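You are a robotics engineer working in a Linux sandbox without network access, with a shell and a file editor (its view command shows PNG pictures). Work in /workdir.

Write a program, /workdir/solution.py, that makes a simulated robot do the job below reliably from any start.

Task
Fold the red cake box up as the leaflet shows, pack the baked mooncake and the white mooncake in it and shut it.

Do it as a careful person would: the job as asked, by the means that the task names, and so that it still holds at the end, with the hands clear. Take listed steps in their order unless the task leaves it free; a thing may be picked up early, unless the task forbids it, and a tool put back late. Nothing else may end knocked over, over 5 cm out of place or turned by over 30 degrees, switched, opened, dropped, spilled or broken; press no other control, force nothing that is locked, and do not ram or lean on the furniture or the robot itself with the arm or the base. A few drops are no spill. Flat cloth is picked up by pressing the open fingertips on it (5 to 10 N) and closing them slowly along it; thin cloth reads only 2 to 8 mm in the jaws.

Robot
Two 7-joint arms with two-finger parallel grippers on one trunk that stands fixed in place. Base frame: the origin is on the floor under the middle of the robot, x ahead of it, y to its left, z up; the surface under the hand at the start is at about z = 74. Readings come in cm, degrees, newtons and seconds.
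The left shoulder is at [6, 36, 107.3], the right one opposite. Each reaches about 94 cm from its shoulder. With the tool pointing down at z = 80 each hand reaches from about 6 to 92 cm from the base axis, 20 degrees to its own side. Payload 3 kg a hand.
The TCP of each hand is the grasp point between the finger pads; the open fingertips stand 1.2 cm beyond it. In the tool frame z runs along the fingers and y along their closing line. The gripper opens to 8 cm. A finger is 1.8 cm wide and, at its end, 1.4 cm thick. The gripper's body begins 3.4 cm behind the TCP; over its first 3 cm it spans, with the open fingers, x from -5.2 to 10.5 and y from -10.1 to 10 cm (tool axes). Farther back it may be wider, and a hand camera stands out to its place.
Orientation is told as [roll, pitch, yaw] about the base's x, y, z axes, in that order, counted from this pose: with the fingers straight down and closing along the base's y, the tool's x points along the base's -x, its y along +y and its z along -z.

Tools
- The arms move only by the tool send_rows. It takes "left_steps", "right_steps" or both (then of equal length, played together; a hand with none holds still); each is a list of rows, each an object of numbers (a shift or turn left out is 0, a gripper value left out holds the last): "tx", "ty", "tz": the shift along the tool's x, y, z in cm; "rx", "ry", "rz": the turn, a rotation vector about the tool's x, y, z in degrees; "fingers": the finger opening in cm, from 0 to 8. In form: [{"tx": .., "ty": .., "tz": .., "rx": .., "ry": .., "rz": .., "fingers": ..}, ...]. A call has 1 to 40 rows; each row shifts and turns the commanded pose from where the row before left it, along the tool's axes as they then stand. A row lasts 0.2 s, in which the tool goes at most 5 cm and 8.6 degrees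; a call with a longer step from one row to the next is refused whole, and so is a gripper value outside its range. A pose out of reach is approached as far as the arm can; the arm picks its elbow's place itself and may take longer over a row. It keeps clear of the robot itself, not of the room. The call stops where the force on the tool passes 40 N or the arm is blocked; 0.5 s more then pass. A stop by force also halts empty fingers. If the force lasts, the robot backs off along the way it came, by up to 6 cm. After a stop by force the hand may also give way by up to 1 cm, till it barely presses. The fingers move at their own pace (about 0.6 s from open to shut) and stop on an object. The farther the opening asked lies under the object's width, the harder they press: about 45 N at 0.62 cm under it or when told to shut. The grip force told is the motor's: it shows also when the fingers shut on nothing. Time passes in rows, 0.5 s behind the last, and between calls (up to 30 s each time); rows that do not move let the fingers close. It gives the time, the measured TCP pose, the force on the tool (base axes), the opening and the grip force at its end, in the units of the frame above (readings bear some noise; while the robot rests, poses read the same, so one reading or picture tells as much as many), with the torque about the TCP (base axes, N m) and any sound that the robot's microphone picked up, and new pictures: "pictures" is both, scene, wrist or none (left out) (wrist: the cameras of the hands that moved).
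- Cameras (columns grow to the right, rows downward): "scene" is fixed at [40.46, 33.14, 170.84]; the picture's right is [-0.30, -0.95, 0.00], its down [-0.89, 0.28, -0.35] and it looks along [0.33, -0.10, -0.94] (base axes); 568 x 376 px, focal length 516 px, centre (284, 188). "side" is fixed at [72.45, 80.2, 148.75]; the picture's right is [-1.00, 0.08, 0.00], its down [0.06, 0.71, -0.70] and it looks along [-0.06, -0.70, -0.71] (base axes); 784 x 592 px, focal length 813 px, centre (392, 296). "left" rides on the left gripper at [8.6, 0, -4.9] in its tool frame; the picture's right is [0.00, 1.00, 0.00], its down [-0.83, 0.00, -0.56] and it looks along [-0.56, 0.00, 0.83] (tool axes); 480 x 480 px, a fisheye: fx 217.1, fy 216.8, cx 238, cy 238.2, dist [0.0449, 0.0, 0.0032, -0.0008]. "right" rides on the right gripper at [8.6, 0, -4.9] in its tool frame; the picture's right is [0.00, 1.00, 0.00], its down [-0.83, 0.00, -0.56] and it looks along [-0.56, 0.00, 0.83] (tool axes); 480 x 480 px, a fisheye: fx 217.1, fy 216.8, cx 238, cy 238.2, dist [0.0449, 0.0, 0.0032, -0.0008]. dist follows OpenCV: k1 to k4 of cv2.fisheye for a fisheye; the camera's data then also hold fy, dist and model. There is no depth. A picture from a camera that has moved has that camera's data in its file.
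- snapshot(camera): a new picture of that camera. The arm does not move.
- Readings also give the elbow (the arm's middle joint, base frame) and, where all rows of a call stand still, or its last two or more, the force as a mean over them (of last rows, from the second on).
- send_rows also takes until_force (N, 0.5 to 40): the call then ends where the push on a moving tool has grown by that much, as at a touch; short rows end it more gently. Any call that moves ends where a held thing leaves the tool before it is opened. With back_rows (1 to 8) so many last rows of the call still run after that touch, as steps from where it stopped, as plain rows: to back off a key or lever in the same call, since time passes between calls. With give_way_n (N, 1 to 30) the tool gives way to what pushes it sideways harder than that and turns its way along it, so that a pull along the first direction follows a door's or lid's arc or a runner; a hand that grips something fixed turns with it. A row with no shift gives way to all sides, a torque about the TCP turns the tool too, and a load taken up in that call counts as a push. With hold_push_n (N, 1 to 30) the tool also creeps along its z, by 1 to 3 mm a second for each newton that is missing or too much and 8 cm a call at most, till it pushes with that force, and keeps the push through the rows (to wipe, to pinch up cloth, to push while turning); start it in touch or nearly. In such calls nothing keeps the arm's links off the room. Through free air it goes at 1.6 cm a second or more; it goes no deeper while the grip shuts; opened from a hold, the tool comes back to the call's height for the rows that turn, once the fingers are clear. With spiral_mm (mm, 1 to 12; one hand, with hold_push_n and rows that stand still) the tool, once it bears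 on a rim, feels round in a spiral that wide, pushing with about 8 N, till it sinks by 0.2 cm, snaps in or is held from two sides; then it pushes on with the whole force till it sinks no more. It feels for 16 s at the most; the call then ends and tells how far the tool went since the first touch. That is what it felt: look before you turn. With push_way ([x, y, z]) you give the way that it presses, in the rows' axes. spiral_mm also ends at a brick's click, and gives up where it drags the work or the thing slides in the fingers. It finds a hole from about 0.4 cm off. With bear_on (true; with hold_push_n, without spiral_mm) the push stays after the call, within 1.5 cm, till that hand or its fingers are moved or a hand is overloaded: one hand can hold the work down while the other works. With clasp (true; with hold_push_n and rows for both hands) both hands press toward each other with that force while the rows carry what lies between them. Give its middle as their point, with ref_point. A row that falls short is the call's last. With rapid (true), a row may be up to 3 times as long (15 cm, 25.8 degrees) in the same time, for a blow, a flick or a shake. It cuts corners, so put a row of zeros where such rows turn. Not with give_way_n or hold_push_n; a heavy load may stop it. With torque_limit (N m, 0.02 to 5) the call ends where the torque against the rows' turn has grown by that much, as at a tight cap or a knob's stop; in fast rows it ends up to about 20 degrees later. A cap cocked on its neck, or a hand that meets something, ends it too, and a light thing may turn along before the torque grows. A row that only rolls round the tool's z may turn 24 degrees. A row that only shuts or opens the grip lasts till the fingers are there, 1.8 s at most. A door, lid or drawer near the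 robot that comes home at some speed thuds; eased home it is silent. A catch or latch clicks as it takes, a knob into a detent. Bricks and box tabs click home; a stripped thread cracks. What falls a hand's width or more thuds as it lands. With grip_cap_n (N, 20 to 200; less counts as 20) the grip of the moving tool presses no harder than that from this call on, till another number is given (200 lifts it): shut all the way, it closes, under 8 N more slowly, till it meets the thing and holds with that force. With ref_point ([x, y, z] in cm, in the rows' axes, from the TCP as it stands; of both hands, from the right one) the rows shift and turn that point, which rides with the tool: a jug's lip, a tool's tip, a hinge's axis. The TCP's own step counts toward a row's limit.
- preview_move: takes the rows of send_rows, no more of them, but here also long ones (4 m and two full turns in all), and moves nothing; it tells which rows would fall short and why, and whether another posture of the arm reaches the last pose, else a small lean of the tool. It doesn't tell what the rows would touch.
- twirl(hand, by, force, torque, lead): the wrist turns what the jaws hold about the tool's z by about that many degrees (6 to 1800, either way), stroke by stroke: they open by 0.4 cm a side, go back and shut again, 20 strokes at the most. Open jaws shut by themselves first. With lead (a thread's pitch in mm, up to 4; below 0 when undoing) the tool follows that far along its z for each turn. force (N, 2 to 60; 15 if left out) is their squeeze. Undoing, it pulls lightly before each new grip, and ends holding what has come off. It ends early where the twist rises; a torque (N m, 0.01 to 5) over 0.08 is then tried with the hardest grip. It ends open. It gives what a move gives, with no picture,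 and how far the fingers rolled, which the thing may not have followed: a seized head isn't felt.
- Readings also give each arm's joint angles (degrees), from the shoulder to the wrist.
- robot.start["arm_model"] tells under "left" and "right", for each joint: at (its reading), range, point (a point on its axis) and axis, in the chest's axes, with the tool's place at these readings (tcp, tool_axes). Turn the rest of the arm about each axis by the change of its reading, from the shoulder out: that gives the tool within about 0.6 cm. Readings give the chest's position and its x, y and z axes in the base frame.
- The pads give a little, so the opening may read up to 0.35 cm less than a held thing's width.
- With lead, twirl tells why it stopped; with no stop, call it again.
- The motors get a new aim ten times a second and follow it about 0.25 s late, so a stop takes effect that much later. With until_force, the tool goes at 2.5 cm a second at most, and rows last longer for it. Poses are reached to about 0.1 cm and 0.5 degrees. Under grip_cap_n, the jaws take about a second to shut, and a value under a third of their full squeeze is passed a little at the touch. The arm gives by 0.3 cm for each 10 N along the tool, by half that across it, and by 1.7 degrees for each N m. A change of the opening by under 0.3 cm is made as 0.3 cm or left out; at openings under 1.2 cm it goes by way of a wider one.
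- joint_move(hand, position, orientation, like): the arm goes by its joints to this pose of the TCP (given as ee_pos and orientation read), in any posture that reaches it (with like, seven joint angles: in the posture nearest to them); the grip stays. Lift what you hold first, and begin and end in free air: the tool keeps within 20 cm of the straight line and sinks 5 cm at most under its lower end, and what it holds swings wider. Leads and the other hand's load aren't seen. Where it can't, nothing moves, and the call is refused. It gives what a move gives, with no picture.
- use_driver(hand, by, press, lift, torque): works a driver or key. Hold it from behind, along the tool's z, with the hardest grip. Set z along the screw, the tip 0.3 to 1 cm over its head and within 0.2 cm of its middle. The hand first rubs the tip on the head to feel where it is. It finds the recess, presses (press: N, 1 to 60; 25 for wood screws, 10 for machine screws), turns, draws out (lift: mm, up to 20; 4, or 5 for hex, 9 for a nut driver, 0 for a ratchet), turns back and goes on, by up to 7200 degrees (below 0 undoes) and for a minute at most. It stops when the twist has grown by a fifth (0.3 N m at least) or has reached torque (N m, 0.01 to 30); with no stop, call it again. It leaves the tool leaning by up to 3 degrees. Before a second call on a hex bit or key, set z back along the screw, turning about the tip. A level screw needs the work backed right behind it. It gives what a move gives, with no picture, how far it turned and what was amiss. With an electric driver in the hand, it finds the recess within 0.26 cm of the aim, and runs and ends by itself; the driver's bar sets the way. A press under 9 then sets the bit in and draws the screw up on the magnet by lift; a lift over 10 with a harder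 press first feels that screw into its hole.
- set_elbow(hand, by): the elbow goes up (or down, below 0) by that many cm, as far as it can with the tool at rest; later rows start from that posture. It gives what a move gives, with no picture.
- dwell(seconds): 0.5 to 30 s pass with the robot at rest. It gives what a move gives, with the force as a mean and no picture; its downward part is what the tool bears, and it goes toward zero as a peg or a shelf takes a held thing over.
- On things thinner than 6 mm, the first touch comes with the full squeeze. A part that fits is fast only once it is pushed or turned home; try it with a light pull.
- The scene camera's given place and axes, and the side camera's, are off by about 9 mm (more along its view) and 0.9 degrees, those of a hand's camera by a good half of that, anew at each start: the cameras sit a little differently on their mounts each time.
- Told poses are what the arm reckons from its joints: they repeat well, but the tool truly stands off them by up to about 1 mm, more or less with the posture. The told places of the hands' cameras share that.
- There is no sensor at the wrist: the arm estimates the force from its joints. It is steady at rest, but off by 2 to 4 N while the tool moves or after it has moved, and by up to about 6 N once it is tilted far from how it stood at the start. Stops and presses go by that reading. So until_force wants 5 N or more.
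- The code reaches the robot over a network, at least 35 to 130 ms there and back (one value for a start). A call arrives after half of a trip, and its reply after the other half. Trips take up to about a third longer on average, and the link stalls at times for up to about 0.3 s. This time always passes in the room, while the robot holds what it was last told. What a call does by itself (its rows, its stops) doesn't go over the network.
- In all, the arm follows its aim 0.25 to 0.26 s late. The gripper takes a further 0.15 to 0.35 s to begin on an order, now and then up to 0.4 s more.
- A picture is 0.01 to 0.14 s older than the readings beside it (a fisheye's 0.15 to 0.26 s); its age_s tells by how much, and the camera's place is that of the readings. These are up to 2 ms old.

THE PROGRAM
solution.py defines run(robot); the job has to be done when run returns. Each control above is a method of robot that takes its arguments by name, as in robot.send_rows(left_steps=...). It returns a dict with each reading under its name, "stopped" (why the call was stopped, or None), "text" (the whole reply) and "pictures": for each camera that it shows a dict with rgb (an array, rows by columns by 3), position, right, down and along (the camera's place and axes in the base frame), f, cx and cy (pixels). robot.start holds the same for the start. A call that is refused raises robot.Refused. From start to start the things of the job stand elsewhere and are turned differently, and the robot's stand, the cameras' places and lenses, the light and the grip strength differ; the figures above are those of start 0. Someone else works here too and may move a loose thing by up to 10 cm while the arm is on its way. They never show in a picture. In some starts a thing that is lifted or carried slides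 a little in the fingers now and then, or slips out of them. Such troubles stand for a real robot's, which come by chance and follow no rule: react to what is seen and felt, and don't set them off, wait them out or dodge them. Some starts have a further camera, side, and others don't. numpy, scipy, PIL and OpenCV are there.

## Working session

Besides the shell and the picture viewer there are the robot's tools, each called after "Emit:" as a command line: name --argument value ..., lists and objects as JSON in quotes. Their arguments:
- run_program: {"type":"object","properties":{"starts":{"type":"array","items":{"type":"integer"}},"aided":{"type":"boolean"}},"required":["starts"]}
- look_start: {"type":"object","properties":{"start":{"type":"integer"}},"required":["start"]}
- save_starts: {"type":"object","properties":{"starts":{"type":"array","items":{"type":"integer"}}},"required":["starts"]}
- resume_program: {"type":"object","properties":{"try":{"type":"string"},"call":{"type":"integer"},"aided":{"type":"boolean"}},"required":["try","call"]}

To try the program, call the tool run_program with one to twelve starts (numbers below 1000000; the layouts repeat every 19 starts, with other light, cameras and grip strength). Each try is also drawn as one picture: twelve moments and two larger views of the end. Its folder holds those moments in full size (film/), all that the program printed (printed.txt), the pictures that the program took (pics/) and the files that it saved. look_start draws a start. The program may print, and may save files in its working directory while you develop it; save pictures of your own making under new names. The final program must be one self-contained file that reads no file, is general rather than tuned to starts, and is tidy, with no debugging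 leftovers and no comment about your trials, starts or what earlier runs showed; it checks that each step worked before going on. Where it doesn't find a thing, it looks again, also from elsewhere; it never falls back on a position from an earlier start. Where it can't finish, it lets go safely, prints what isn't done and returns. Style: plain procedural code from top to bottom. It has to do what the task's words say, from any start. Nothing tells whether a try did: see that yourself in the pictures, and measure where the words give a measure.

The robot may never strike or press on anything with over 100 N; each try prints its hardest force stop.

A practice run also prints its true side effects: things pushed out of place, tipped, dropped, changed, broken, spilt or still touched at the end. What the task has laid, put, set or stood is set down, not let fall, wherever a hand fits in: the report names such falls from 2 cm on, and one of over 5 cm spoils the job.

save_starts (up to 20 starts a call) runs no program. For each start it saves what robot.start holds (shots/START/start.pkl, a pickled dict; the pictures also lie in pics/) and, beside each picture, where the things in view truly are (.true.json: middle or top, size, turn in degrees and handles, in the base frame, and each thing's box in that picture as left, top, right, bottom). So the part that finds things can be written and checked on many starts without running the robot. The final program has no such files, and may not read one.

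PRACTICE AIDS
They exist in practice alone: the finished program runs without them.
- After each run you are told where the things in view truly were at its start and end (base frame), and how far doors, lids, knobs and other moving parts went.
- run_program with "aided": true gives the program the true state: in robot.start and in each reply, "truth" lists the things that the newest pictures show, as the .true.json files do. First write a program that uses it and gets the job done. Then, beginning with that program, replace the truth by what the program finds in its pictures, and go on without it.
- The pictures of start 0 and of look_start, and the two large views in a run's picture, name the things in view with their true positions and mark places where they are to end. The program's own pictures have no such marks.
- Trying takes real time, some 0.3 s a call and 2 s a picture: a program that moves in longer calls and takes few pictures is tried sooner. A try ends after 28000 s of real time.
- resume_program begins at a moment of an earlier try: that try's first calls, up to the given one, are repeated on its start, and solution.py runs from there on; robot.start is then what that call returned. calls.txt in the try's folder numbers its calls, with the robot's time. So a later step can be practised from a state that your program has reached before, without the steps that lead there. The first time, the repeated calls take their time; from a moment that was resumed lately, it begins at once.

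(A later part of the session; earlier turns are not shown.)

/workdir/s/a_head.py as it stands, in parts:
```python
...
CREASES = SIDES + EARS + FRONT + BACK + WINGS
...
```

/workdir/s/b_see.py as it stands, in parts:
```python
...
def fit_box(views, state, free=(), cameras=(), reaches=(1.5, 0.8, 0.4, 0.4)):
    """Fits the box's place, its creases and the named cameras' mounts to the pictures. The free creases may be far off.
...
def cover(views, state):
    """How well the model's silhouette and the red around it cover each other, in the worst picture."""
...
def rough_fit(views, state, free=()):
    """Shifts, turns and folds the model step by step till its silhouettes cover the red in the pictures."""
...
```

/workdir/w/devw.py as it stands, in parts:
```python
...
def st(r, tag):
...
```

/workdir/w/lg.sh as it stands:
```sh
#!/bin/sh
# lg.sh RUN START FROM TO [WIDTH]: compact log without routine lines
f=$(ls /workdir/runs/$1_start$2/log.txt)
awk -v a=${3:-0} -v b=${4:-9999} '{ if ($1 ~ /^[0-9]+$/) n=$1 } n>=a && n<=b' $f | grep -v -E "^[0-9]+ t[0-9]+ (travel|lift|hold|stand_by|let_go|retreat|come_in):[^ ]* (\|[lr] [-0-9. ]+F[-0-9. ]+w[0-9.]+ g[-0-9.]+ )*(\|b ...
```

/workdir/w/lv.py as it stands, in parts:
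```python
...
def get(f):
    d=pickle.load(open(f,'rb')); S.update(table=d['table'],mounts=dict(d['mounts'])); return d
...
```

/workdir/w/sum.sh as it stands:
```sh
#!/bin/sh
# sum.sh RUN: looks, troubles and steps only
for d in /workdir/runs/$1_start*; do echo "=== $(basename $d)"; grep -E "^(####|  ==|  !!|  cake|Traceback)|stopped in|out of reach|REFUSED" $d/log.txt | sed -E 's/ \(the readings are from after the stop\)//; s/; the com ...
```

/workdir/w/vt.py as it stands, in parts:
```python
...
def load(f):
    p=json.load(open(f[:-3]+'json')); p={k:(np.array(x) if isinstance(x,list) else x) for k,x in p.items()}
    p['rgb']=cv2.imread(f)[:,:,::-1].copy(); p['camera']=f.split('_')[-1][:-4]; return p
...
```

Emit:
run_program --starts '[0,12,3,10,16,4,5,11]' --aided true

```text
start 0: the program ran to its end; ended at 987 s after 416 calls; force stops 0; side effects: none; picture: runs/054_start0/film.png
truly, at the start (base frame, cm): red cake box middle [63.1, 10.4, 74.1], turned 142.0 degrees; baked mooncake middle [89.4, 37.1, 76.1], turned 36.0 degrees; red cake box inside top [63.0, 10.3, 74.3], turned 142.0 degrees; white mooncake middle [80.7, 34.6, 76.1], turned 36.0 degrees; red cake box lid middle [52.3, -3.5, 74.1], turned to -0.0 degrees (shut 90.0, open 0.0); red cake box lid flap middle [47.3, -9.9, 74.1], turned to 0.0 degrees (shut 90.0, open 0.0); red cake box right lid wing middle [44.2, 2.4, 74.1], turned to 0.0 degrees (shut 90.0, open 0.0); red cake box back wall middle [57.6, 3.2, 74.1], turned to -0.0 degrees (shut 90.0, open 0.0); red cake box left lid wing middle [60.0, -9.9, 74.1], turned to 0.0 degrees (shut 90.0, open 0.0); red cake box right back ear middle [48.9, 10.1, 74.1], turned to 0.0 degrees (shut 90.0, open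 0.0); red cake box left back ear middle [66.3, -3.5, 74.1], turned to 0.0 degrees (shut 90.0, open 0.0); red cake box right side middle [54.4, 17.2, 74.1], turned to 0.0 degrees (shut 90.0, open 0.0); red cake box left side middle [71.9, 3.6, 74.1], turned to 0.0 degrees (shut 90.0, open 0.0); red cake box right front ear middle [60.1, 24.5, 74.1], turned to -0.0 degrees (shut 90.0, open 0.0); red cake box front wall middle [68.7, 17.6, 74.1], turned to -0.0 degrees (shut 90.0, open 0.0); red cake box wall top middle [70.4, 19.7, 74.1], turned to -0.0 degrees (shut 90.0, open 0.0)
truly, at the end (base frame, cm): red cake box middle [52.1, 24.7, 74.1], turned 22.0 degrees; baked mooncake middle [48.6, 23.6, 75.6], turned 60.0 degrees; red cake box inside top [52.0, 24.8, 74.3], turned 22.0 degrees; white mooncake middle [55.7, 26.3, 75.6], turned 60.0 degrees; red cake box back wall middle [49.6, 30.8, 76.6], turned to 90.0 degrees (shut 90.0, open 0.0); red cake box right back ear middle [55.2, 32.8, 76.6], turned to 89.6 degrees (shut 90.0, open 0.0)
truly, parts that move: red cake box lid turns from 90 (shut) to 0 (open) degrees: -0 at the start, -1.1 to 90.8 on the way, 90.8 at the end; red cake box lid flap turns from 90 (shut) to 0 (open) degrees: 0 at the start, 0 to 109.5 on the way, 89.4 at the end; red cake box right lid wing turns from 90 (shut) to 0 (open) degrees: 0 at the start, 0 to 152.2 on the way, 87.7 at the end; red cake box back wall turns from 90 (shut) to 0 (open) degrees: -0 at the start, -0 to 90.5 on the way, 90 at the end; red cake box left lid wing turns from 90 (shut) to 0 (open) degrees: 0 at the start, 0 to 172 on the way, 91.5 at the end; red cake box right back ear turns from 90 (shut) to 0 (open) degrees: 0 at the start, -19.4 to 90.1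 on the way, 89.6 at the end; red cake box left back ear turns from 90 (shut) to 0 (open) degrees: 0 at the start, -20.2 to 90.4 on the way, 89.6 at the end; red cake box right side turns from 90 (shut) to 0 (open) degrees: 0 at the start, 0 to 143.7 on the way, 89.2 at the end
The box is folded, packed and shut.
troubles None calls 416 clock 987

start 12: the program ran to its end; ended at 979 s after 418 calls; force stops 0; side effects: none; picture: runs/054_start12/film.png
truly, at the start (base frame, cm): red cake box middle [54.3, 3.5, 74.1], turned -60.0 degrees; baked mooncake middle [80.3, 39.6, 76.1], turned 123.0 degrees; red cake box inside top [54.4, 3.6, 74.3], turned -60.0 degrees; white mooncake middle [82.4, 30.8, 76.1], turned 123.0 degrees; cake box leaflet middle [81.8, -6.6, 87.3], turned -137.0 degrees; red cake box right side middle [59.8, -6.1, 74.1], turned to 0.0 degrees (shut 90.0, open 0.0); red cake box right back ear middle [67.6, -1.6, 74.1], turned to 0.0 degrees (shut 90.0, open 0.0); red cake box right front ear middle [51.8, -10.7, 74.1], turned to -0.0 degrees (shut 90.0, open 0.0); red cake box right lid wing middle [74.8, 3.8, 74.1], turned to 0.0 degrees (shut 90.0, open 0.0); red cake box left lid wing middle [64.8, 21.1, 74.1], turned to 0.0 degrees (shut 90.0, open 0.0); red cake box back wall middle [62.1, 8.0, 74.1], turned to -0.0 degrees (shut 90.0, open 0.0); red cake box left back ear middle [56.6, 17.5, 74.1], turned to 0.0 degrees (shut 90.0, open 0.0); red cake box front wall middle [46.4, -1.1, 74.1], turned to -0.0 degrees (shut 90.0, open 0.0); red cake box lid middle [69.5, 12.3, 74.1], turned to -0.0 degrees (shut 90.0, open 0.0); cake board middle [81.3, 35.2, 74.4], turned -167.0 degrees; red cake box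 wall top middle [44.0, -2.4, 74.1], turned to -0.0 degrees (shut 90.0, open 0.0)
truly, at the end (base frame, cm): red cake box middle [52.6, 24.4, 74.1], turned 19.0 degrees; baked mooncake middle [49.3, 23.5, 75.6], turned 140.0 degrees; red cake box inside top [52.5, 24.6, 74.3], turned 19.0 degrees; white mooncake middle [56.2, 25.9, 75.6], turned 147.0 degrees; red cake box back wall middle [50.3, 30.8, 76.6], turned to 87.3 degrees (shut 90.0, open 0.0)
truly, parts that move: red cake box right side turns from 90 (shut) to 0 (open) degrees: 0 at the start, 0 to 144.2 on the way, 90.7 at the end; red cake box right back ear turns from 90 (shut) to 0 (open) degrees: 0 at the start, -20.8 to 90.1 on the way, 89.4 at the end; red cake box right front ear turns from 90 (shut) to 0 (open) degrees: -0 at the start, -20.8 to 107.5 on the way, 89.6 at the end; red cake box right lid wing turns from 90 (shut) to 0 (open) degrees: 0 at the start, 0 to 162.2 on the way, 93 at the end; red cake box left lid wing turns from 90 (shut) to 0 (open) degrees: 0 at the start, 0 to 172 on the way, 91.8 at the end; red cake box back wall turns from 90 (shut) to 0 (open) degrees: -0 at the start, -0 to 90.5 on the way, 87.3 at the end; red cake box left back ear turns from 90 (shut) to 0 (open) degrees: 0 at the start, -20.7 to 90.1 on the way, 89.4 at the end; red cake box front wall turns from 90 (shut) to 0 (open) degrees: -0 at the start, -0.1 to 91.3 on the way, 89.5 at the end
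The box is folded, packed and shut.
troubles None calls 418 clock 979

start 3: the program ran to its end; ended at 1077 s after 466 calls; force stops 0; side effects: none; picture: runs/054_start3/film.png
truly, at the start (base frame, cm): red cake box middle [59.9, 14.1, 74.1], turned 117.0 degrees; baked mooncake middle [85.0, 38.8, 76.1], turned 113.0 degrees; red cake box inside top [59.7, 14.0, 74.3], turned 117.0 degrees; white mooncake middle [85.5, 29.8, 76.1], turned 113.0 degrees; red cake box left lid wing middle [48.3, -2.9, 74.1], turned to 0.0 degrees (shut 90.0, open 0.0); red cake box left back ear middle [56.8, 0.2, 74.1], turned to 0.0 degrees (shut 90.0, open 0.0); red cake box lid middle [44.1, 6.2, 74.1], turned to -0.0 degrees (shut 90.0, open 0.0); red cake box lid flap middle [36.9, 2.6, 74.1], turned to 0.0 degrees (shut 90.0, open 0.0); red cake box back wall middle [51.8, 10.0, 74.1], turned to -0.0 degrees (shut 90.0, open 0.0); red cake box left side middle [64.8, 4.2, 74.1], turned to 0.0 degrees (shut 90.0, open 0.0); red cake box right lid wing middle [39.4, 15.0, 74.1], turned to 0.0 degrees (shut 90.0, open 0.0); red cake box right back ear middle [46.9, 19.9, 74.1], turned to 0.0 degrees (shut 90.0, open 0.0); red cake box left front ear middle [73.1, 8.3, 74.1], turned to -0.0 degrees (shut 90.0, open 0.0); red cake box right side middle [54.9, 24.0, 74.1], turned to 0.0 degrees (shut 90.0, open 0.0); red cake box front wall middle [68.0, 18.2, 74.1], turned to -0.0 degrees (shut 90.0, open 0.0); cake box leaflet middle [84.4, -1.9, 87.3], turned -137.0 degrees
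truly, at the end (base frame, cm): red cake box middle [52.5, 24.2, 74.1], turned 20.0 degrees; baked mooncake middle [49.6, 23.0, 75.6], turned 130.0 degrees; red cake box inside top [52.5, 24.3, 74.3], turned 20.0 degrees; white mooncake middle [56.3, 25.5, 75.6], turned 137.0 degrees; red cake box back wall middle [50.3, 30.5, 76.6], turned to 89.5 degrees (shut 90.0, open 0.0); red cake box right back ear middle [56.0, 32.1, 76.5], turned to 89.6 degrees (shut 90.0, open 0.0)
truly, parts that move: red cake box left lid wing turns from 90 (shut) to 0 (open) degrees: 0 at the start, 0 to 172 on the way, 92.2 at the end; red cake box left back ear turns from 90 (shut) to 0 (open) degrees: 0 at the start, -15.7 to 91.6 on the way, 89.5 at the end; red cake box lid turns from 90 (shut) to 0 (open) degrees: -0 at the start, -1.2 to 91.4 on the way, 91.4 at the end; red cake box lid flap turns from 90 (shut) to 0 (open) degrees: 0 at the start, 0 to 108.8 on the way, 88.7 at the end; red cake box back wall turns from 90 (shut) to 0 (open) degrees: -0 at the start, -0 to 90.6 on the way, 89.5 at the end; red cake box left side turns from 90 (shut) to 0 (open) degrees: 0 at the start, 0 to 142.3 on the way, 89.2 at the end; red cake box right lid wing turns from 90 (shut) to 0 (open) degrees: 0 at the start, 0 to 172 on the way, 95.9 at the end; red cake box right back ear turns from 90 (shut) to 0 (open) degrees: 0 at the start, -22.1 to 91.7 on the way, 89.6 at the end
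The box is folded, packed and shut.
troubles ['230:stopped in row 21 (left hand): the force on the tool changed', '269:stopped in row 17 (left hand): the force on the tool changed'] calls 466 clock 1077

start 10: the program ran to its end; ended at 985 s after 408 calls; force stops 1, the hardest at 40 N; side effects: none; picture: runs/054_start10/film.png
truly, at the start (base frame, cm): red cake box middle [56.8, 13.7, 74.1], turned 107.0 degrees; baked mooncake middle [76.7, 36.6, 76.1], turned -84.0 degrees; red cake box inside top [56.6, 13.6, 74.3], turned 107.0 degrees; white mooncake middle [78.8, 45.3, 76.1], turned -84.0 degrees; red cake box left back ear middle [51.4, 0.5, 74.1], turned to 0.0 degrees (shut 90.0, open 0.0); red cake box left lid wing middle [42.6, -1.1, 74.1], turned to 0.0 degrees (shut 90.0, open 0.0); red cake box back wall middle [48.1, 11.0, 74.1], turned to -0.0 degrees (shut 90.0, open 0.0); red cake box lid middle [39.9, 8.5, 74.1], turned to -0.0 degrees (shut 90.0, open 0.0); red cake box left side middle [60.0, 3.1, 74.1], turned to 0.0 degrees (shut 90.0, open 0.0); red cake box lid flap middle [32.2, 6.1, 74.1], turned to 0.0 degrees (shut 90.0, open 0.0); red cake box right back ear middle [44.9, 21.6, 74.1], turned to 0.0 degrees (shut 90.0, open 0.0); red cake box right lid wing middle [36.7, 18.0, 74.1], turned to 0.0 degrees (shut 90.0, open 0.0); red cake box right side middle [53.6, 24.2, 74.1], turned to 0.0 degrees (shut 90.0, open 0.0); red cake box left front ear middle [68.9, 5.8, 74.1], turned to -0.0 degrees (shut 90.0, open 0.0); cake box leaflet middle [77.0, -7.7, 87.3], turned -134.0 degrees; red cake box front wall middle [65.5, 16.3, 74.1], turned to -0.0 degrees (shut 90.0, open 0.0)
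truly, at the end (base frame, cm): red cake box middle [52.7, 24.2, 74.1], turned 20.0 degrees; baked mooncake middle [49.5, 23.2, 75.6], turned -64.0 degrees; red cake box inside top [52.7, 24.4, 74.3], turned 20.0 degrees; white mooncake middle [56.4, 25.7, 75.6], turned -71.0 degrees; red cake box back wall middle [50.4, 30.5, 76.6], turned to 89.4 degrees (shut 90.0, open 0.0)
truly, parts that move: red cake box left back ear turns from 90 (shut) to 0 (open) degrees: 0 at the start, -18.6 to 90.1 on the way, 89.5 at the end; red cake box left lid wing turns from 90 (shut) to 0 (open) degrees: 0 at the start, 0 to 172 on the way, 98.4 at the end; red cake box back wall turns from 90 (shut) to 0 (open) degrees: -0 at the start, -0 to 90.5 on the way, 89.4 at the end; red cake box lid turns from 90 (shut) to 0 (open) degrees: -0 at the start, -1.2 to 91.5 on the way, 91.5 at the end; red cake box left side turns from 90 (shut) to 0 (open) degrees: 0 at the start, 0 to 143.4 on the way, 89.2 at the end; red cake box lid flap turns from 90 (shut) to 0 (open) degrees: 0 at the start, 0 to 107 on the way, 88.6 at the end; red cake box right back ear turns from 90 (shut) to 0 (open) degrees: 0 at the start, -21.3 to 90.1 on the way, 89.6 at the end; red cake box right lid wing turns from 90 (shut) to 0 (open) degrees: 0 at the start, 0 to 164.8 on the way, 94.4 at the end
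The box is folded, packed and shut.
troubles None calls 408 clock 985

start 16: the program ran to its end; ended at 1045 s after 428 calls; force stops 0; side effects: none; picture: runs/054_start16/film.png
truly, at the start (base frame, cm): red cake box middle [48.0, 9.9, 74.1], turned -62.0 degrees; baked mooncake middle [85.1, 31.7, 76.1], turned -70.0 degrees; red cake box inside top [48.1, 10.0, 74.3], turned -62.0 degrees; white mooncake middle [85.2, 40.7, 76.1], turned -70.0 degrees; red cake box left back ear middle [50.8, 23.9, 74.1], turned to 0.0 degrees (shut 90.0, open 0.0); red cake box right front ear middle [44.9, -4.2, 74.1], turned to -0.0 degrees (shut 90.0, open 0.0); red cake box right side middle [53.1, 0.1, 74.1], turned to 0.0 degrees (shut 90.0, open 0.0); red cake box left lid wing middle [59.2, 27.0, 74.1], turned to 0.0 degrees (shut 90.0, open 0.0); red cake box left side middle [42.8, 19.7, 74.1], turned to -0.0 degrees (shut 90.0, open 0.0); red cake box right back ear middle [61.1, 4.3, 74.1], turned to 0.0 degrees (shut 90.0, open 0.0); red cake box front wall middle [39.9, 5.7, 74.1], turned to -0.0 degrees (shut 90.0, open 0.0); red cake box wall top middle [37.5, 4.4, 74.1], turned to -0.0 degrees (shut 90.0, open 0.0); red cake box inner wall middle [35.1, 3.2, 74.1], turned to 0.0 degrees (shut 90.0, open 0.0); red cake box left front ear middle [34.7, 15.4, 74.1], turned to -0.0 degrees (shut 90.0, open 0.0); red cake box back wall middle [56.0, 14.1, 74.1], turned to -0.0 degrees (shut 90.0, open 0.0); cake box leaflet middle [80.9, -1.6, 87.3], turned -136.0 degrees
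truly, at the end (base frame, cm): red cake box middle [52.4, 23.9, 74.1], turned 20.0 degrees; baked mooncake middle [49.1, 22.8, 75.6], turned -47.0 degrees; red cake box inside top [52.3, 24.1, 74.3], turned 20.0 degrees; white mooncake middle [56.1, 25.3, 75.6], turned -54.0 degrees; red cake box back wall middle [50.1, 30.2, 76.6], turned to 89.5 degrees (shut 90.0, open 0.0); red cake box right back ear middle [55.8, 31.9, 76.5], turned to 89.6 degrees (shut 90.0, open 0.0)
truly, parts that move: red cake box left back ear turns from 90 (shut) to 0 (open) degrees: 0 at the start, -21.4 to 91.2 on the way, 89.5 at the end; red cake box right front ear turns from 90 (shut) to 0 (open) degrees: -0 at the start, -16.3 to 107.7 on the way, 89.6 at the end; red cake box right side turns from 90 (shut) to 0 (open) degrees: 0 at the start, 0 to 142.4 on the way, 90.6 at the end; red cake box left lid wing turns from 90 (shut) to 0 (open) degrees: 0 at the start, 0 to 172 on the way, 92.2 at the end; red cake box left side turns from 90 (shut) to 0 (open) degrees: -0 at the start, -0 to 144.4 on the way, 89.2 at the end; red cake box right back ear turns from 90 (shut) to 0 (open) degrees: 0 at the start, -16.2 to 91.2 on the way, 89.6 at the end; red cake box front wall turns from 90 (shut) to 0 (open) degrees: -0 at the start, -0.1 to 91.3 on the way, 89.5 at the end; red cake box wall top turns from 90 (shut) to 0 (open) degrees: -0 at the start, -0.1 to 97.5 on the way, 81.1 at the end
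The box is folded, packed and shut.
troubles ['95:a hand fell short'] calls 428 clock 1045

start 4: the program ran to its end; ended at 935 s after 419 calls; force stops 0; side effects: none; picture: runs/054_start4/film.png
truly, at the start (base frame, cm): red cake box middle [59.8, -20.6, 74.1], turned 71.0 degrees; baked mooncake middle [86.9, -19.0, 76.1], turned 99.0 degrees; red cake box inside top [59.7, -20.5, 74.3], turned 71.0 degrees; white mooncake middle [85.2, -27.8, 76.1], turned 99.0 degrees; cake box leaflet middle [57.9, -48.3, 87.3], turned -174.0 degrees; red cake box left side middle [56.3, -31.1, 74.1], turned to 0.0 degrees (shut 90.0, open 0.0); red cake box left front ear middle [65.0, -34.0, 74.1], turned to -0.0 degrees (shut 90.0, open 0.0); red cake box left back ear middle [47.7, -28.2, 74.1], turned to 0.0 degrees (shut 90.0, open 0.0); red cake box front wall middle [68.4, -23.5, 74.1], turned to -0.0 degrees (shut 90.0, open 0.0); red cake box left lid wing middle [39.6, -24.3, 74.1], turned to 0.0 degrees (shut 90.0, open 0.0); red cake box wall top middle [71.0, -24.4, 74.1], turned to -0.0 degrees (shut 90.0, open 0.0); red cake box back wall middle [51.2, -17.7, 74.1], turned to -0.0 degrees (shut 90.0, open 0.0); red cake box inner wall middle [73.6, -25.3, 74.1], turned to 0.0 degrees (shut 90.0, open 0.0); red cake box right lid wing middle [46.1, -5.4, 74.1], turned to 0.0 degrees (shut 90.0, open 0.0); red cake box lid flap middle [35.5, -12.3, 74.1], turned to 0.0 degrees (shut 90.0, open 0.0); red cake box lid middle [43.1, -14.9, 74.1], turned to -0.0 degrees (shut 90.0, open 0.0)
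truly, at the end (base frame, cm): red cake box middle [53.0, -5.1, 74.1], turned 0.0 degrees; baked mooncake middle [49.6, -4.6, 75.6], turned 87.0 degrees; red cake box inside top [53.0, -4.9, 74.3], turned 0.0 degrees; white mooncake middle [57.0, -4.9, 75.6], turned 93.0 degrees; cake box leaflet middle [57.9, -48.3, 87.3], turned -174.0 degrees; red cake box wall top middle [52.9, -11.4, 79.0], turned to 83.3 degrees (shut 90.0, open 0.0); red cake box left front ear middle [47.2, -11.4, 76.5], turned to 89.6 degrees (shut 90.0, open 0.0); red cake box front wall middle [52.9, -11.8, 76.6], turned to 89.4 degrees (shut 90.0, open 0.0)
truly, parts that move: red cake box left side turns from 90 (shut) to 0 (open) degrees: 0 at the start, 0 to 147.4 on the way, 90.7 at the end; red cake box left front ear turns from 90 (shut) to 0 (open) degrees: -0 at the start, -28.3 to 109.6 on the way, 89.6 at the end; red cake box left back ear turns from 90 (shut) to 0 (open) degrees: 0 at the start, -28.3 to 90.1 on the way, 89.5 at the end; red cake box front wall turns from 90 (shut) to 0 (open) degrees: -0 at the start, -0 to 91.4 on the way, 89.4 at the end; red cake box left lid wing turns from 90 (shut) to 0 (open) degrees: 0 at the start, 0 to 172 on the way, 91 at the end; red cake box wall top turns from 90 (shut) to 0 (open) degrees: -0 at the start, -0 to 97.4 on the way, 83.3 at the end; red cake box back wall turns from 90 (shut) to 0 (open) degrees: -0 at the start, -0 to 90.5 on the way, 87.4 at the end; red cake box inner wall turns from 90 (shut) to 0 (open) degrees: 0 at the start, 0 to 107.5 on the way, 95.8 at the end
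The box is folded, packed and shut.
troubles None calls 419 clock 934

start 5: the program ran to its end; ended at 713 s after 315 calls; force stops 0; side effects: none; picture: runs/054_start5/film.png
truly, at the start (base frame, cm): red cake box middle [53.9, -1.3, 74.1], turned 69.0 degrees; baked mooncake middle [89.2, -12.7, 76.1], turned -70.0 degrees; red cake box inside top [53.7, -1.2, 74.3], turned 69.0 degrees; white mooncake middle [89.2, -3.7, 76.1], turned -70.0 degrees; red cake box right back ear middle [49.5, 12.3, 74.1], turned to 0.0 degrees (shut 90.0, open 0.0); red cake box right side middle [57.9, 9.0, 74.1], turned to 0.0 degrees (shut 90.0, open 0.0); red cake box right lid wing middle [40.8, 14.5, 74.1], turned to 0.0 degrees (shut 90.0, open 0.0); red cake box back wall middle [45.4, 2.0, 74.1], turned to -0.0 degrees (shut 90.0, open 0.0); red cake box right front ear middle [66.5, 5.6, 74.1], turned to -0.0 degrees (shut 90.0, open 0.0); cake box leaflet middle [65.9, -42.0, 87.3], turned 178.0 degrees; red cake box lid middle [37.5, 5.1, 74.1], turned to -0.0 degrees (shut 90.0, open 0.0); red cake box left front ear middle [58.5, -15.0, 74.1], turned to -0.0 degrees (shut 90.0, open 0.0); red cake box front wall middle [62.3, -4.6, 74.1], turned to -0.0 degrees (shut 90.0, open 0.0); red cake box wall top middle [64.9, -5.6, 74.1], turned to -0.0 degrees (shut 90.0, open 0.0); red cake box lid flap middle [29.9, 8.1, 74.1], turned to 0.0 degrees (shut 90.0, open 0.0); red cake box left side middle [49.9, -11.6, 74.1], turned to -0.0 degrees (shut 90.0, open 0.0)
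truly, at the end (base frame, cm): red cake box middle [33.7, 4.5, 74.1], turned -93.0 degrees; baked mooncake middle [89.2, -12.7, 76.1], turned -70.0 degrees; red cake box inside top [33.8, 4.5, 74.3], turned -93.0 degrees; white mooncake middle [89.2, -3.7, 76.1], turned -70.0 degrees; cake box leaflet middle [65.9, -42.0, 87.3], turned 178.0 degrees; red cake box left side middle [34.2, 13.2, 76.6], turned to 88.8 degrees (shut 90.0, open 0.0); red cake box left back ear middle [40.9, 10.2, 76.6], turned to 76.4 degrees (shut 90.0, open 0.0); red cake box left lid wing middle [51.9, 11.7, 76.6], turned to 91.9 degrees (shut 90.0, open 0.0)
truly, parts that move: red cake box right back ear turns from 90 (shut) to 0 (open) degrees: 0 at the start, -19.3 to 78.3 on the way, 77.6 at the end; red cake box right side turns from 90 (shut) to 0 (open) degrees: 0 at the start, 0 to 143.6 on the way, 91.5 at the end; red cake box right lid wing turns from 90 (shut) to 0 (open) degrees: 0 at the start, 0 to 172 on the way, 94.9 at the end; red cake box back wall turns from 90 (shut) to 0 (open) degrees: -0 at the start, -0 to 19.5 on the way, 3.6 at the end; red cake box right front ear turns from 90 (shut) to 0 (open) degrees: -0 at the start, -19.3 to 116 on the way, 89.6 at the end; red cake box lid turns from 90 (shut) to 0 (open) degrees: -0 at the start, -1.2 to 0.1 on the way, -0.1 at the end; red cake box left front ear turns from 90 (shut) to 0 (open) degrees: -0 at the start, -25.9 to 107.1 on the way, 89.6 at the end; red cake box front wall turns from 90 (shut) to 0 (open) degrees: -0 at the start, -0 to 91.3 on the way, 89.5 at the end
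Not done: raising the back wall, packing the baked mooncake, packing the white mooncake, shutting the lid (stopped in row 1 (left hand): the force on the tool changed by as much as was asked; the commanded pose now lies on the row's line, as far along as the tool got).
troubles ['252:stopped in row 1 (right hand): the force on the tool changed', '270:stopped in row 1 (left hand): the force on the tool changed ', '288:stopped in row 1 (left hand): the force on the tool changed ', '306:stopped in row 1 (left hand): the force on the tool changed '] calls 315 clock 712

start 11: the program ran to its end; ended at 941 s after 420 calls; force stops 0; side effects: none; picture: runs/054_start11/film.png
truly, at the start (base frame, cm): red cake box middle [55.9, -6.9, 74.1], turned 107.0 degrees; baked mooncake middle [82.2, 5.3, 76.1], turned 122.0 degrees; red cake box inside top [55.8, -6.9, 74.3], turned 107.0 degrees; white mooncake middle [84.1, -3.5, 76.1], turned 122.0 degrees; red cake box left back ear middle [50.6, -20.1, 74.1], turned to 0.0 degrees (shut 90.0, open 0.0); red cake box left lid wing middle [41.8, -21.8, 74.1], turned to 0.0 degrees (shut 90.0, open 0.0); cake box leaflet middle [67.4, -36.9, 87.3], turned -167.0 degrees; red cake box left side middle [59.2, -17.4, 74.1], turned to 0.0 degrees (shut 90.0, open 0.0); red cake box back wall middle [47.3, -9.6, 74.1], turned to -0.0 degrees (shut 90.0, open 0.0); red cake box lid middle [39.1, -12.1, 74.1], turned to -0.0 degrees (shut 90.0, open 0.0); red cake box right side middle [52.6, 3.7, 74.1], turned to 0.0 degrees (shut 90.0, open 0.0); red cake box right front ear middle [61.4, 6.5, 74.1], turned to -0.0 degrees (shut 90.0, open 0.0); red cake box lid flap middle [31.4, -14.6, 74.1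], turned to 0.0 degrees (shut 90.0, open 0.0); red cake box right back ear middle [44.0, 1.0, 74.1], turned to 0.0 degrees (shut 90.0, open 0.0); red cake box left front ear middle [68.1, -14.6, 74.1], turned to -0.0 degrees (shut 90.0, open 0.0); red cake box right lid wing middle [35.8, -2.7, 74.1], turned to 0.0 degrees (shut 90.0, open 0.0)
truly, at the end (base frame, cm): red cake box middle [52.6, 4.9, 74.1], turned 0.0 degrees; baked mooncake middle [49.0, 5.2, 75.6], turned 143.0 degrees; red cake box inside top [52.6, 5.1, 74.3], turned 0.0 degrees; white mooncake middle [56.2, 5.2, 75.6], turned 105.0 degrees; cake box leaflet middle [67.4, -36.9, 87.3], turned -167.0 degrees; red cake box left back ear middle [46.7, 11.2, 76.6], turned to 89.4 degrees (shut 90.0, open 0.0)
truly, parts that move: red cake box left back ear turns from 90 (shut) to 0 (open) degrees: 0 at the start, -27.8 to 90.4 on the way, 89.4 at the end; red cake box left lid wing turns from 90 (shut) to 0 (open) degrees: 0 at the start, 0 to 172 on the way, 90.9 at the end; red cake box left side turns from 90 (shut) to 0 (open) degrees: 0 at the start, 0 to 146.9 on the way, 89.5 at the end; red cake box back wall turns from 90 (shut) to 0 (open) degrees: -0 at the start, -0 to 90.5 on the way, 87.3 at the end; red cake box lid turns from 90 (shut) to 0 (open) degrees: -0 at the start, -1.4 to 91.8 on the way, 91.8 at the end; red cake box right side turns from 90 (shut) to 0 (open) degrees: 0 at the start, 0 to 142.7 on the way, 90.6 at the end; red cake box right front ear turns from 90 (shut) to 0 (open) degrees: -0 at the start, -17.1 to 116.8 on the way, 89.6 at the end; red cake box lid flap turns from 90 (shut) to 0 (open) degrees: 0 at the start, 0 to 110.3 on the way, 87.7 at the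 end
The box is folded, packed and shut.
troubles ['354:the white mooncake has slipped out of the jaws'] calls 420 clock 941
```

```bash
cd /workdir; sh w/lg.sh 054 5 236 275 270
```

```text
236 t555 overfold:882 |l -18.21 -4.74 1.63 F 6 -4 26 w4.00 g0.3 |r -19.03 6.25 2.05 F 0 5 4 w2.50 g0.1 rlw=172 
237 t556 overfold:885 |l -18.21 -4.74 1.63 F 5 -4 26 w4.00 g0.1 |r -19.03 6.24 2.04 F 1 6 9 w2.50 g0.1  
238 t560 overfold:886 |l -18.12 -5.06 1.63 F 5 -4 25 w4.00 g0.3 |r -19.14 10.46 3.20 F 1 -1 -4 w2.50 g0.0 |box 33.7 4.6 y176 t4 rlw=95 
239 t561 lift:549 |l -18.20 -4.73 1.95 F -0 -2 0 w4.00 g0.1 |r -19.03 10.74 4.38 F 1 -0 -4 w2.50 g0.1 |box 33.7 4.6 y177 t3  
242 t567 straighten:486  
244 t573 straighten:486  
  == look cpu 2.9 err 0.13 -0.04 yaw -0.4 at 33.8 4.6 177 wing+1=100 wing-1=96 | true bw=4 fw=90 iw=98 lbe=76 lfe=90 llw=92 ls=89 rbe=78 rfe=90 rlw=95 rs=91 wt=81 | share 0.89
#### STEP 5 folding the lid's flap up after call 247
252 t589 grip_side:773 |r 0.00 10.50 5.39 F -1 1 -3 w3.62 g0.1 |box 33.7 4.5 y177 t0  stopped in row 1 (right hand): the force on the tool changed by as much as was asked; the commanded pose now lies on the row's line, as far along as the tool got
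     joints ('left', [14, -36, -19, 148, -12, 67, -87], [42.1, 40.6, 109.0]) ('right', [46, 16, 8, 148, 97, 9, -38], [33.2, -6.0, 79.4])
  !! TROUBLE stopped in row 1 (right hand): the force on the tool changed by as much as was asked; the commanded pose now lies on the row's line, as far along as the tool got
257 t598 straighten:486<retreat  
259 t603 straighten:486<retreat  
  == look cpu 1.6 err 0.10 -0.06 yaw -0.1 at 33.8 4.4 177 flap=44 | true bw=4 fw=90 iw=98 lbe=76 lfe=90 llw=92 ls=89 rbe=78 rfe=90 rlw=95 rs=91 wt=81 | share 0.83
#### STEP 6 raising the back wall after call 265
270 t627 grip_side:773 |l -0.12 10.61 5.53 F 0 -0 1 w3.62 g0.0 rs=91 stopped in row 1 (left hand): the force on the tool changed by as much as was asked; the commanded pose now lies on the row's line, as far along as the tool got
     joints ('left', [30, 32, 30, 122, -34, 52, -98], [33.3, -6.1, 79.5]) ('right', [-6, -34, -1, 149, 0, 66, -96], [41.8, -40.0, 108.9])
  !! TROUBLE stopped in row 1 (left hand): the force on the tool changed by as much as was asked; the commanded pose now lies on the row's line, as far along as the tool got
275 t636 straighten:486<retreat  
```

View /workdir/runs/054_start5/film.png

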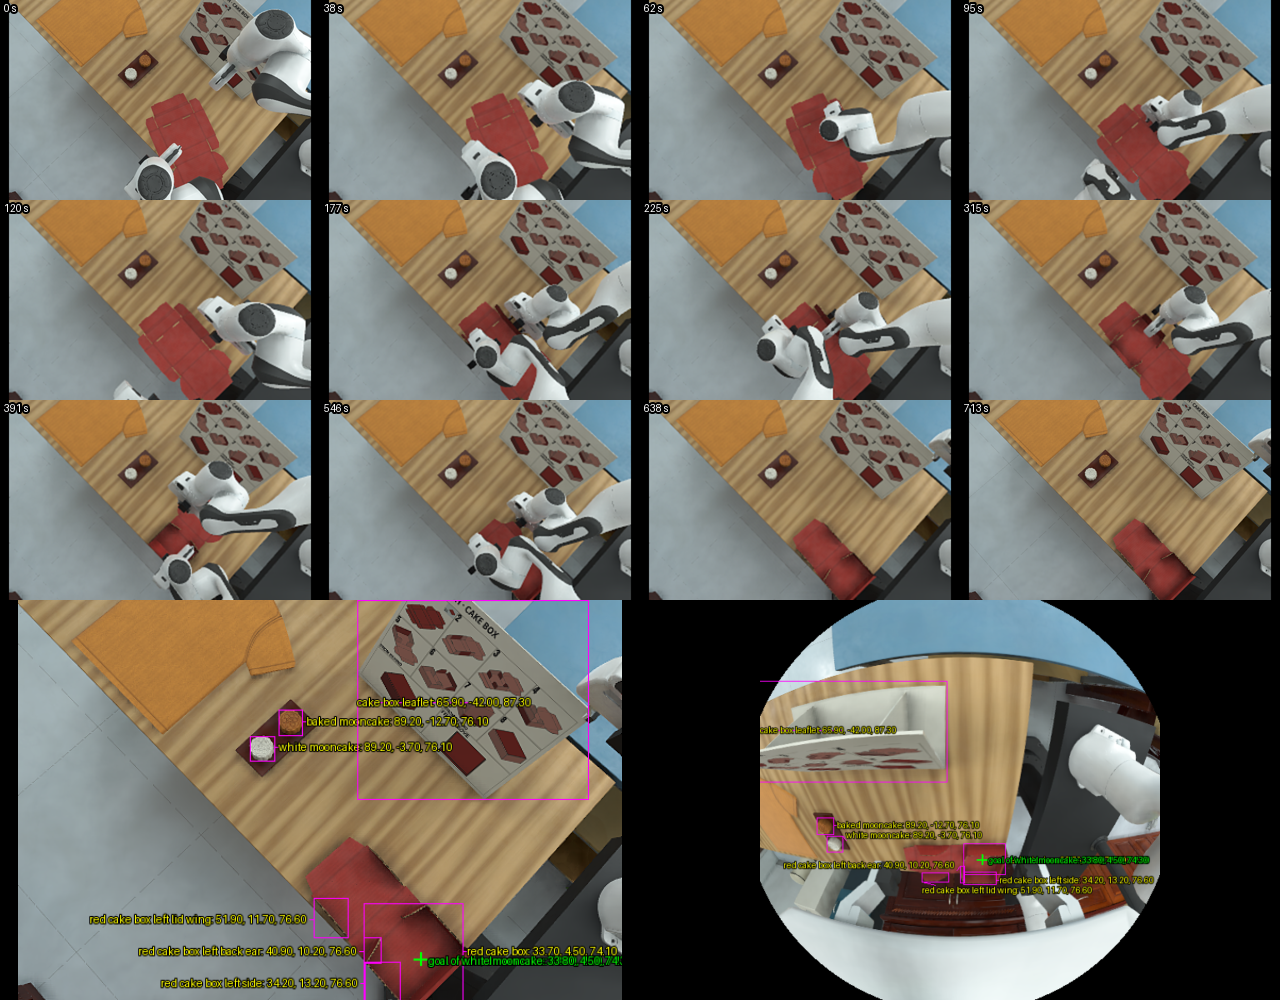

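```bash
cd /workdir; ls runs/054_start5/look_*; python - <<'E'
import pickle,glob
for f in sorted(glob.glob('/workdir/runs/054_start5/look_*.pkl')):
    d=pickle.load(open(f,'rb'))
    sh=lambda n: n if isinstance(n,str) else ''.join(w[0] for w in n[0].split())+'%+d'%n[1]
    print(f[-7:-4],' '.join('%s=%.0f'%(sh(k),v) for k,v in d['after'].items()))
E
sh w/sum.sh 054 200 | awk '/=== 054_start5$/{p=1} /=== 054_start(0|1[0-9]|3|4)$/{p=0} p' | head -24; cat w/lv.py | head -40
```

```text
runs/054_start5/look_038.pkl
runs/054_start5/look_056.pkl
runs/054_start5/look_091.pkl
runs/054_start5/look_132.pkl
runs/054_start5/look_147.pkl
runs/054_start5/look_179.pkl
runs/054_start5/look_195.pkl
runs/054_start5/look_213.pkl
runs/054_start5/look_247.pkl
runs/054_start5/look_265.pkl
runs/054_start5/look_283.pkl
runs/054_start5/look_301.pkl
038 x=53 y=4 yaw=-4 s+1=-0 s-1=-0 fe+1=-0 fe-1=0 be+1=-0 be-1=-0 front=0 top=0 inner=0 back=0 lid=0 flap=0 w+1=0 w-1=-0
056 x=53 y=3 yaw=-4 s+1=1 s-1=29 fe+1=-0 fe-1=0 be+1=-0 be-1=-0 front=0 top=0 inner=0 back=0 lid=0 flap=0 w+1=0 w-1=-0
091 x=53 y=3 yaw=-4 s+1=79 s-1=81 fe+1=-0 fe-1=0 be+1=-0 be-1=-0 front=0 top=0 inner=0 back=0 lid=0 flap=0 w+1=0 w-1=-0
132 x=54 y=3 yaw=-3 s+1=73 s-1=72 fe+1=79 fe-1=78 be+1=82 be-1=80 front=0 top=0 inner=0 back=0 lid=0 flap=0 w+1=0 w-1=-0
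147 x=53 y=6 yaw=90 s+1=73 s-1=72 fe+1=79 fe-1=78 be+1=82 be-1=80 front=0 top=0 inner=0 back=0 lid=0 flap=0 w+1=0 w-1=-0
179 x=53 y=6 yaw=90 s+1=73 s-1=72 fe+1=79 fe-1=78 be+1=82 be-1=80 front=100 top=0 inner=0 back=0 lid=0 flap=0 w+1=0 w-1=-0
195 x=34 y=5 yaw=180 s+1=73 s-1=72 fe+1=79 fe-1=78 be+1=82 be-1=80 front=100 top=0 inner=0 back=0 lid=0 flap=0 w+1=0 w-1=-0
213 x=34 y=5 yaw=177 s+1=73 s-1=72 fe+1=79 fe-1=78 be+1=82 be-1=80 front=100 top=0 inner=0 back=0 lid=0 flap=0 w+1=30 w-1=1
247 x=34 y=5 yaw=177 s+1=73 s-1=72 fe+1=79 fe-1=78 be+1=82 be-1=80 front=100 top=0 inner=0 back=0 lid=0 flap=0 w+1=100 w-1=96
265 x=34 y=4 yaw=177 s+1=73 s-1=72 fe+1=79 fe-1=78 be+1=82 be-1=80 front=100 top=0 inner=0 back=0 lid=0 flap=44 w+1=100 w-1=96
283 x=34 y=4 yaw=177 s+1=73 s-1=72 fe+1=79 fe-1=78 be+1=82 be-1=80 front=100 top=0 inner=0 back=4 lid=-1 flap=46 w+1=100 w-1=96
301 x=34 y=4 yaw=177 s+1=73 s-1=72 fe+1=79 fe-1=78 be+1=82 be-1=80 front=100 top=0 inner=0 back=4 lid=-1 flap=47 w+1=100 w-1=96
=== 054_start5
#### STEP 0 finding the blank after call 0
  == survey err 0.10 -0.03 yaw -0.3 at 54.0 -1.3 -21  | true  | share 0.96
  cake baked err [-0.07 -0.04  0.  ] true [89.2, -12.7, 76.1] tilt 0
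  cake white err [ 0.24 -0.11  0.  ] true [89.2, -3.7, 76.1] tilt 0
#### STEP 1 folding the sides up after call 23
  == err 0.08 -0.01 yaw 0.3 at 53.2 3.6 -4  | true  | share 1.0
  == err 0.09 -0.02 yaw 0.2 at 53.2 2.9 -4 side+1=1 side-1=29 | true bw=5 ls=27 | share 0.99
  == err 0.10 0.00 yaw 0.1 at 53.4 2.9 -4 side+1=79 side-1=81 | true bw=2 lbe=-10 lfe=-10 ls=76 rbe=-6 rfe=-6 rs=76 | share 0.93
#### STEP 2 folding the ears in after call 91
  == err 0.09 0.01 yaw 0.5 at 53.6 2.7 -3 side+1=73 side-1=72 frontear+1=79 frontear-1=78 backear+1=82 backear-1=80 | true bw=3 lbe=77 lfe=78 ls=68 rbe=78 rfe=78 rs=70 | share 0.81
#### STEP 3 rolling the front wall over after call 132
  == err 0.12 0.02 yaw 0.5 at 52.7 5.9 90  | true bw=3 lbe=77 lfe=78 ls=77 rbe=78 rfe=78 rs=70 | share 0.83
164 t384 roll:992<roll_front |box 52.7 5.6 y91 t0 fw=90 iw=10 lfe=90 ls=89 rfe=109 rs=91 wt=88 stopped in row 6 (left hand): the force on the tool changed by as much as was asked; the commanded pose n
168 t392 roll:998<roll_front |box 52.6 5.9 y90 t0 iw=58 stopped in row 3 (left hand): the held thing left the tool
  == err 0.11 -0.00 yaw -0.2 at 52.7 5.8 90 front=100 | true bw=4 fw=90 iw=98 lbe=76 lfe=90 ls=89 rbe=78 rfe=90 rs=89 wt=81 | share 0.82
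#### STEP 4 folding the lid's wings up after call 179
  == err 0.11 -0.06 yaw -0.4 at 33.6 4.5 180  | true bw=4 fw=90 iw=98 lbe=76 lfe=90 ls=89 rbe=78 rfe=90 rs=91 wt=81 | share 0.81
  == err 0.05 -0.03 yaw -0.4 at 33.8 4.6 177 wing-1=1 wing+1=30 | true bw=4 fw=90 iw=98 lbe=76 lfe=90 ls=89 rbe=78 rfe=90 rlw=27 rs=91 wt=81 | share 0.86
  == err 0.13 -0.04 yaw -0.4 at 33.8 4.6 177 wing+1=100 wing-1=96 | true bw=4 fw=90 iw=98 lbe=76 lfe=90 llw=92 ls=89 rbe=78 rfe=90 rlw=95 rs=91 wt=81 | share 0.89
#### STEP 5 folding the lid's flap up after call 247
252 t589 grip_side:773<slide<bring |box 33.7 4.5 y177 t0  stopped in row 1 (right hand): the force on the tool changed by as much as was asked; the commanded pose now lies on the row's line, as far al
  !! TROUBLE stopped in row 1 (right hand): the force on the tool changed by as much as was asked; the commanded pose now lies on the row's line, as far along as the tool got
  == err 0.10 -0.06 yaw -0.1 at 33.8 4.4 177 flap=44 | true bw=4 fw=90 iw=98 lbe=76 lfe=90 llw=92 ls=89 rbe=78 rfe=90 rlw=95 rs=91 wt=81 | share 0.83
import sys,glob,pickle,time
import numpy as np
for f in ('a_head','b_see','c_find','d_move','e_look','f_place','g_fold','h_pack'): exec(open(f'/workdir/s/{f}.py').read())
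np.set_printoptions(precision=2,suppress=True,linewidth=200)
NAMES={'front':'front wall','top':'wall top','inner':'inner wall','back':'back wall','lid':'lid','flap':'lid flap'}
for sg,w in ((1,'right'),(-1,'left')):
    NAMES.update({('side',sg):w+' side',('front ear',sg):w+' front ear',('back ear',sg):w+' back ear',('wing',sg):w+' lid wing'})
def true_state(T):
    b=T['red cake box']; s={'x':b['centre'][0],'y':b['centre'][1],'yaw':wrap(b['yaw']-90),'floor':0.0}
    for k,n in NAMES.items(): s[k]=T.get('red cake box '+n,{}).get('now',0.0)
    return s
def pix(view,P):
    o,A=eye(view); x,y,z=((P-o)@A).T; r=np.hypot(x,y)+1e-9; th=np.arctan2(r,z)
    sc=th*np.polyval([*view['dist'][::-1],1],th**2)/r if view.get('model')=='fisheye' else 1/z
    return np.stack([view['cx']+view['f']*sc*x,view['cy']+view.get('fy',view['f'])*sc*y],-1)
def draw(view,state,col=(0,255,0),k=1.6):
    im=cv2.resize(view['rgb'][:,:,::-1].copy(),None,fx=k,fy=k,interpolation=cv2.INTER_CUBIC)
    for p in pix(view,model(state)[1]): cv2.circle(im,tuple(np.int32(np.round((p+0.5)*k-0.5))),1,col,-1)
    return im
def get(f):
    d=pickle.load(open(f,'rb')); S.update(table=d['table'],mounts=dict(d['mounts'])); return d
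if __name__=='__main__':
    d=get(glob.glob('/workdir/runs/%s/look_%03d.pkl'%(sys.argv[1],int(sys.argv[2])))[0])
    st=true_state(d['T']) if len(sys.argv)>3 else d['after']
    cv2.imwrite('/workdir/w/v.png',np.hstack([draw(v,st) for v in d['views']]))
```

```bash
cd /workdir; python w/lv.py 054_start5 265
```

```text
(no output)
```

View /workdir/w/v.png

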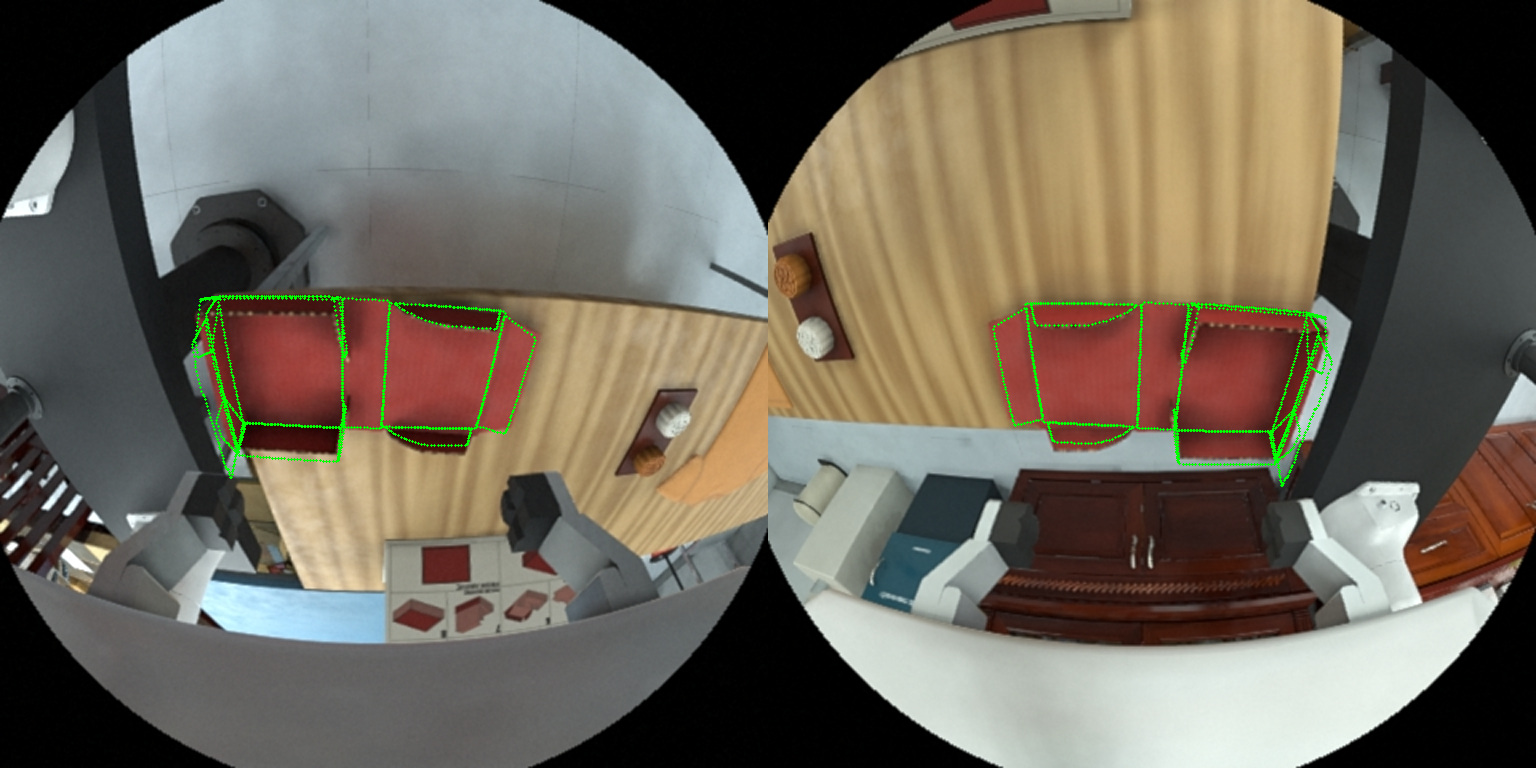

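```bash
cd /workdir; cat > w/t20.py <<'E'
import sys; sys.argv=sys.argv[:1]
exec(open('/workdir/w/lv.py').read().split("if __name__")[0])
sh=lambda n: n if isinstance(n,str) else ''.join(w[0] for w in n[0].split())+'%+d'%n[1]
for run,n,prev in (('054_start5',179,147),):
    old=get('/workdir/runs/%s/look_%03d.pkl'%(run,prev))['after']
    d=get('/workdir/runs/%s/look_%03d.pkl'%(run,n)); views=d['views']; cr=d['creases']
    for g in (d['before'],{**d['before'],**{k:old[k] for k in CREASES}}):
        r=rough_fit(views,g,cr); st,share=fit_box(views,r,cr)
        m={**g,**{k:st[k] for k in ('x','y','yaw',*cr)}}
        print('rough',' '.join('%s=%.0f'%(sh(k),r[k]) for k in ('x','y','yaw',*cr)))
        print(round(share,2),round(cover(views,st),2),round(cover(views,m),2),' '.join('%s=%.0f'%(sh(k),v) for k,v in st.items()))
E
OMP_NUM_THREADS=1 python w/t20.py; python w/lv.py 054_start5 179 t
```

```text
rough x=53 y=6 yaw=90 front=80
0.75 0.94 0.94 x=53 y=6 yaw=90 s+1=92 s-1=92 fe+1=90 fe-1=90 be+1=83 be-1=81 front=85 top=80 inner=97 back=7 lid=-6 flap=2 w+1=-1 w-1=1
rough x=53 y=6 yaw=90 front=120
0.82 0.95 0.79 x=53 y=6 yaw=90 s+1=92 s-1=92 fe+1=88 fe-1=86 be+1=85 be-1=84 front=100 top=19 inner=18 back=7 lid=-6 flap=2 w+1=-1 w-1=0
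```

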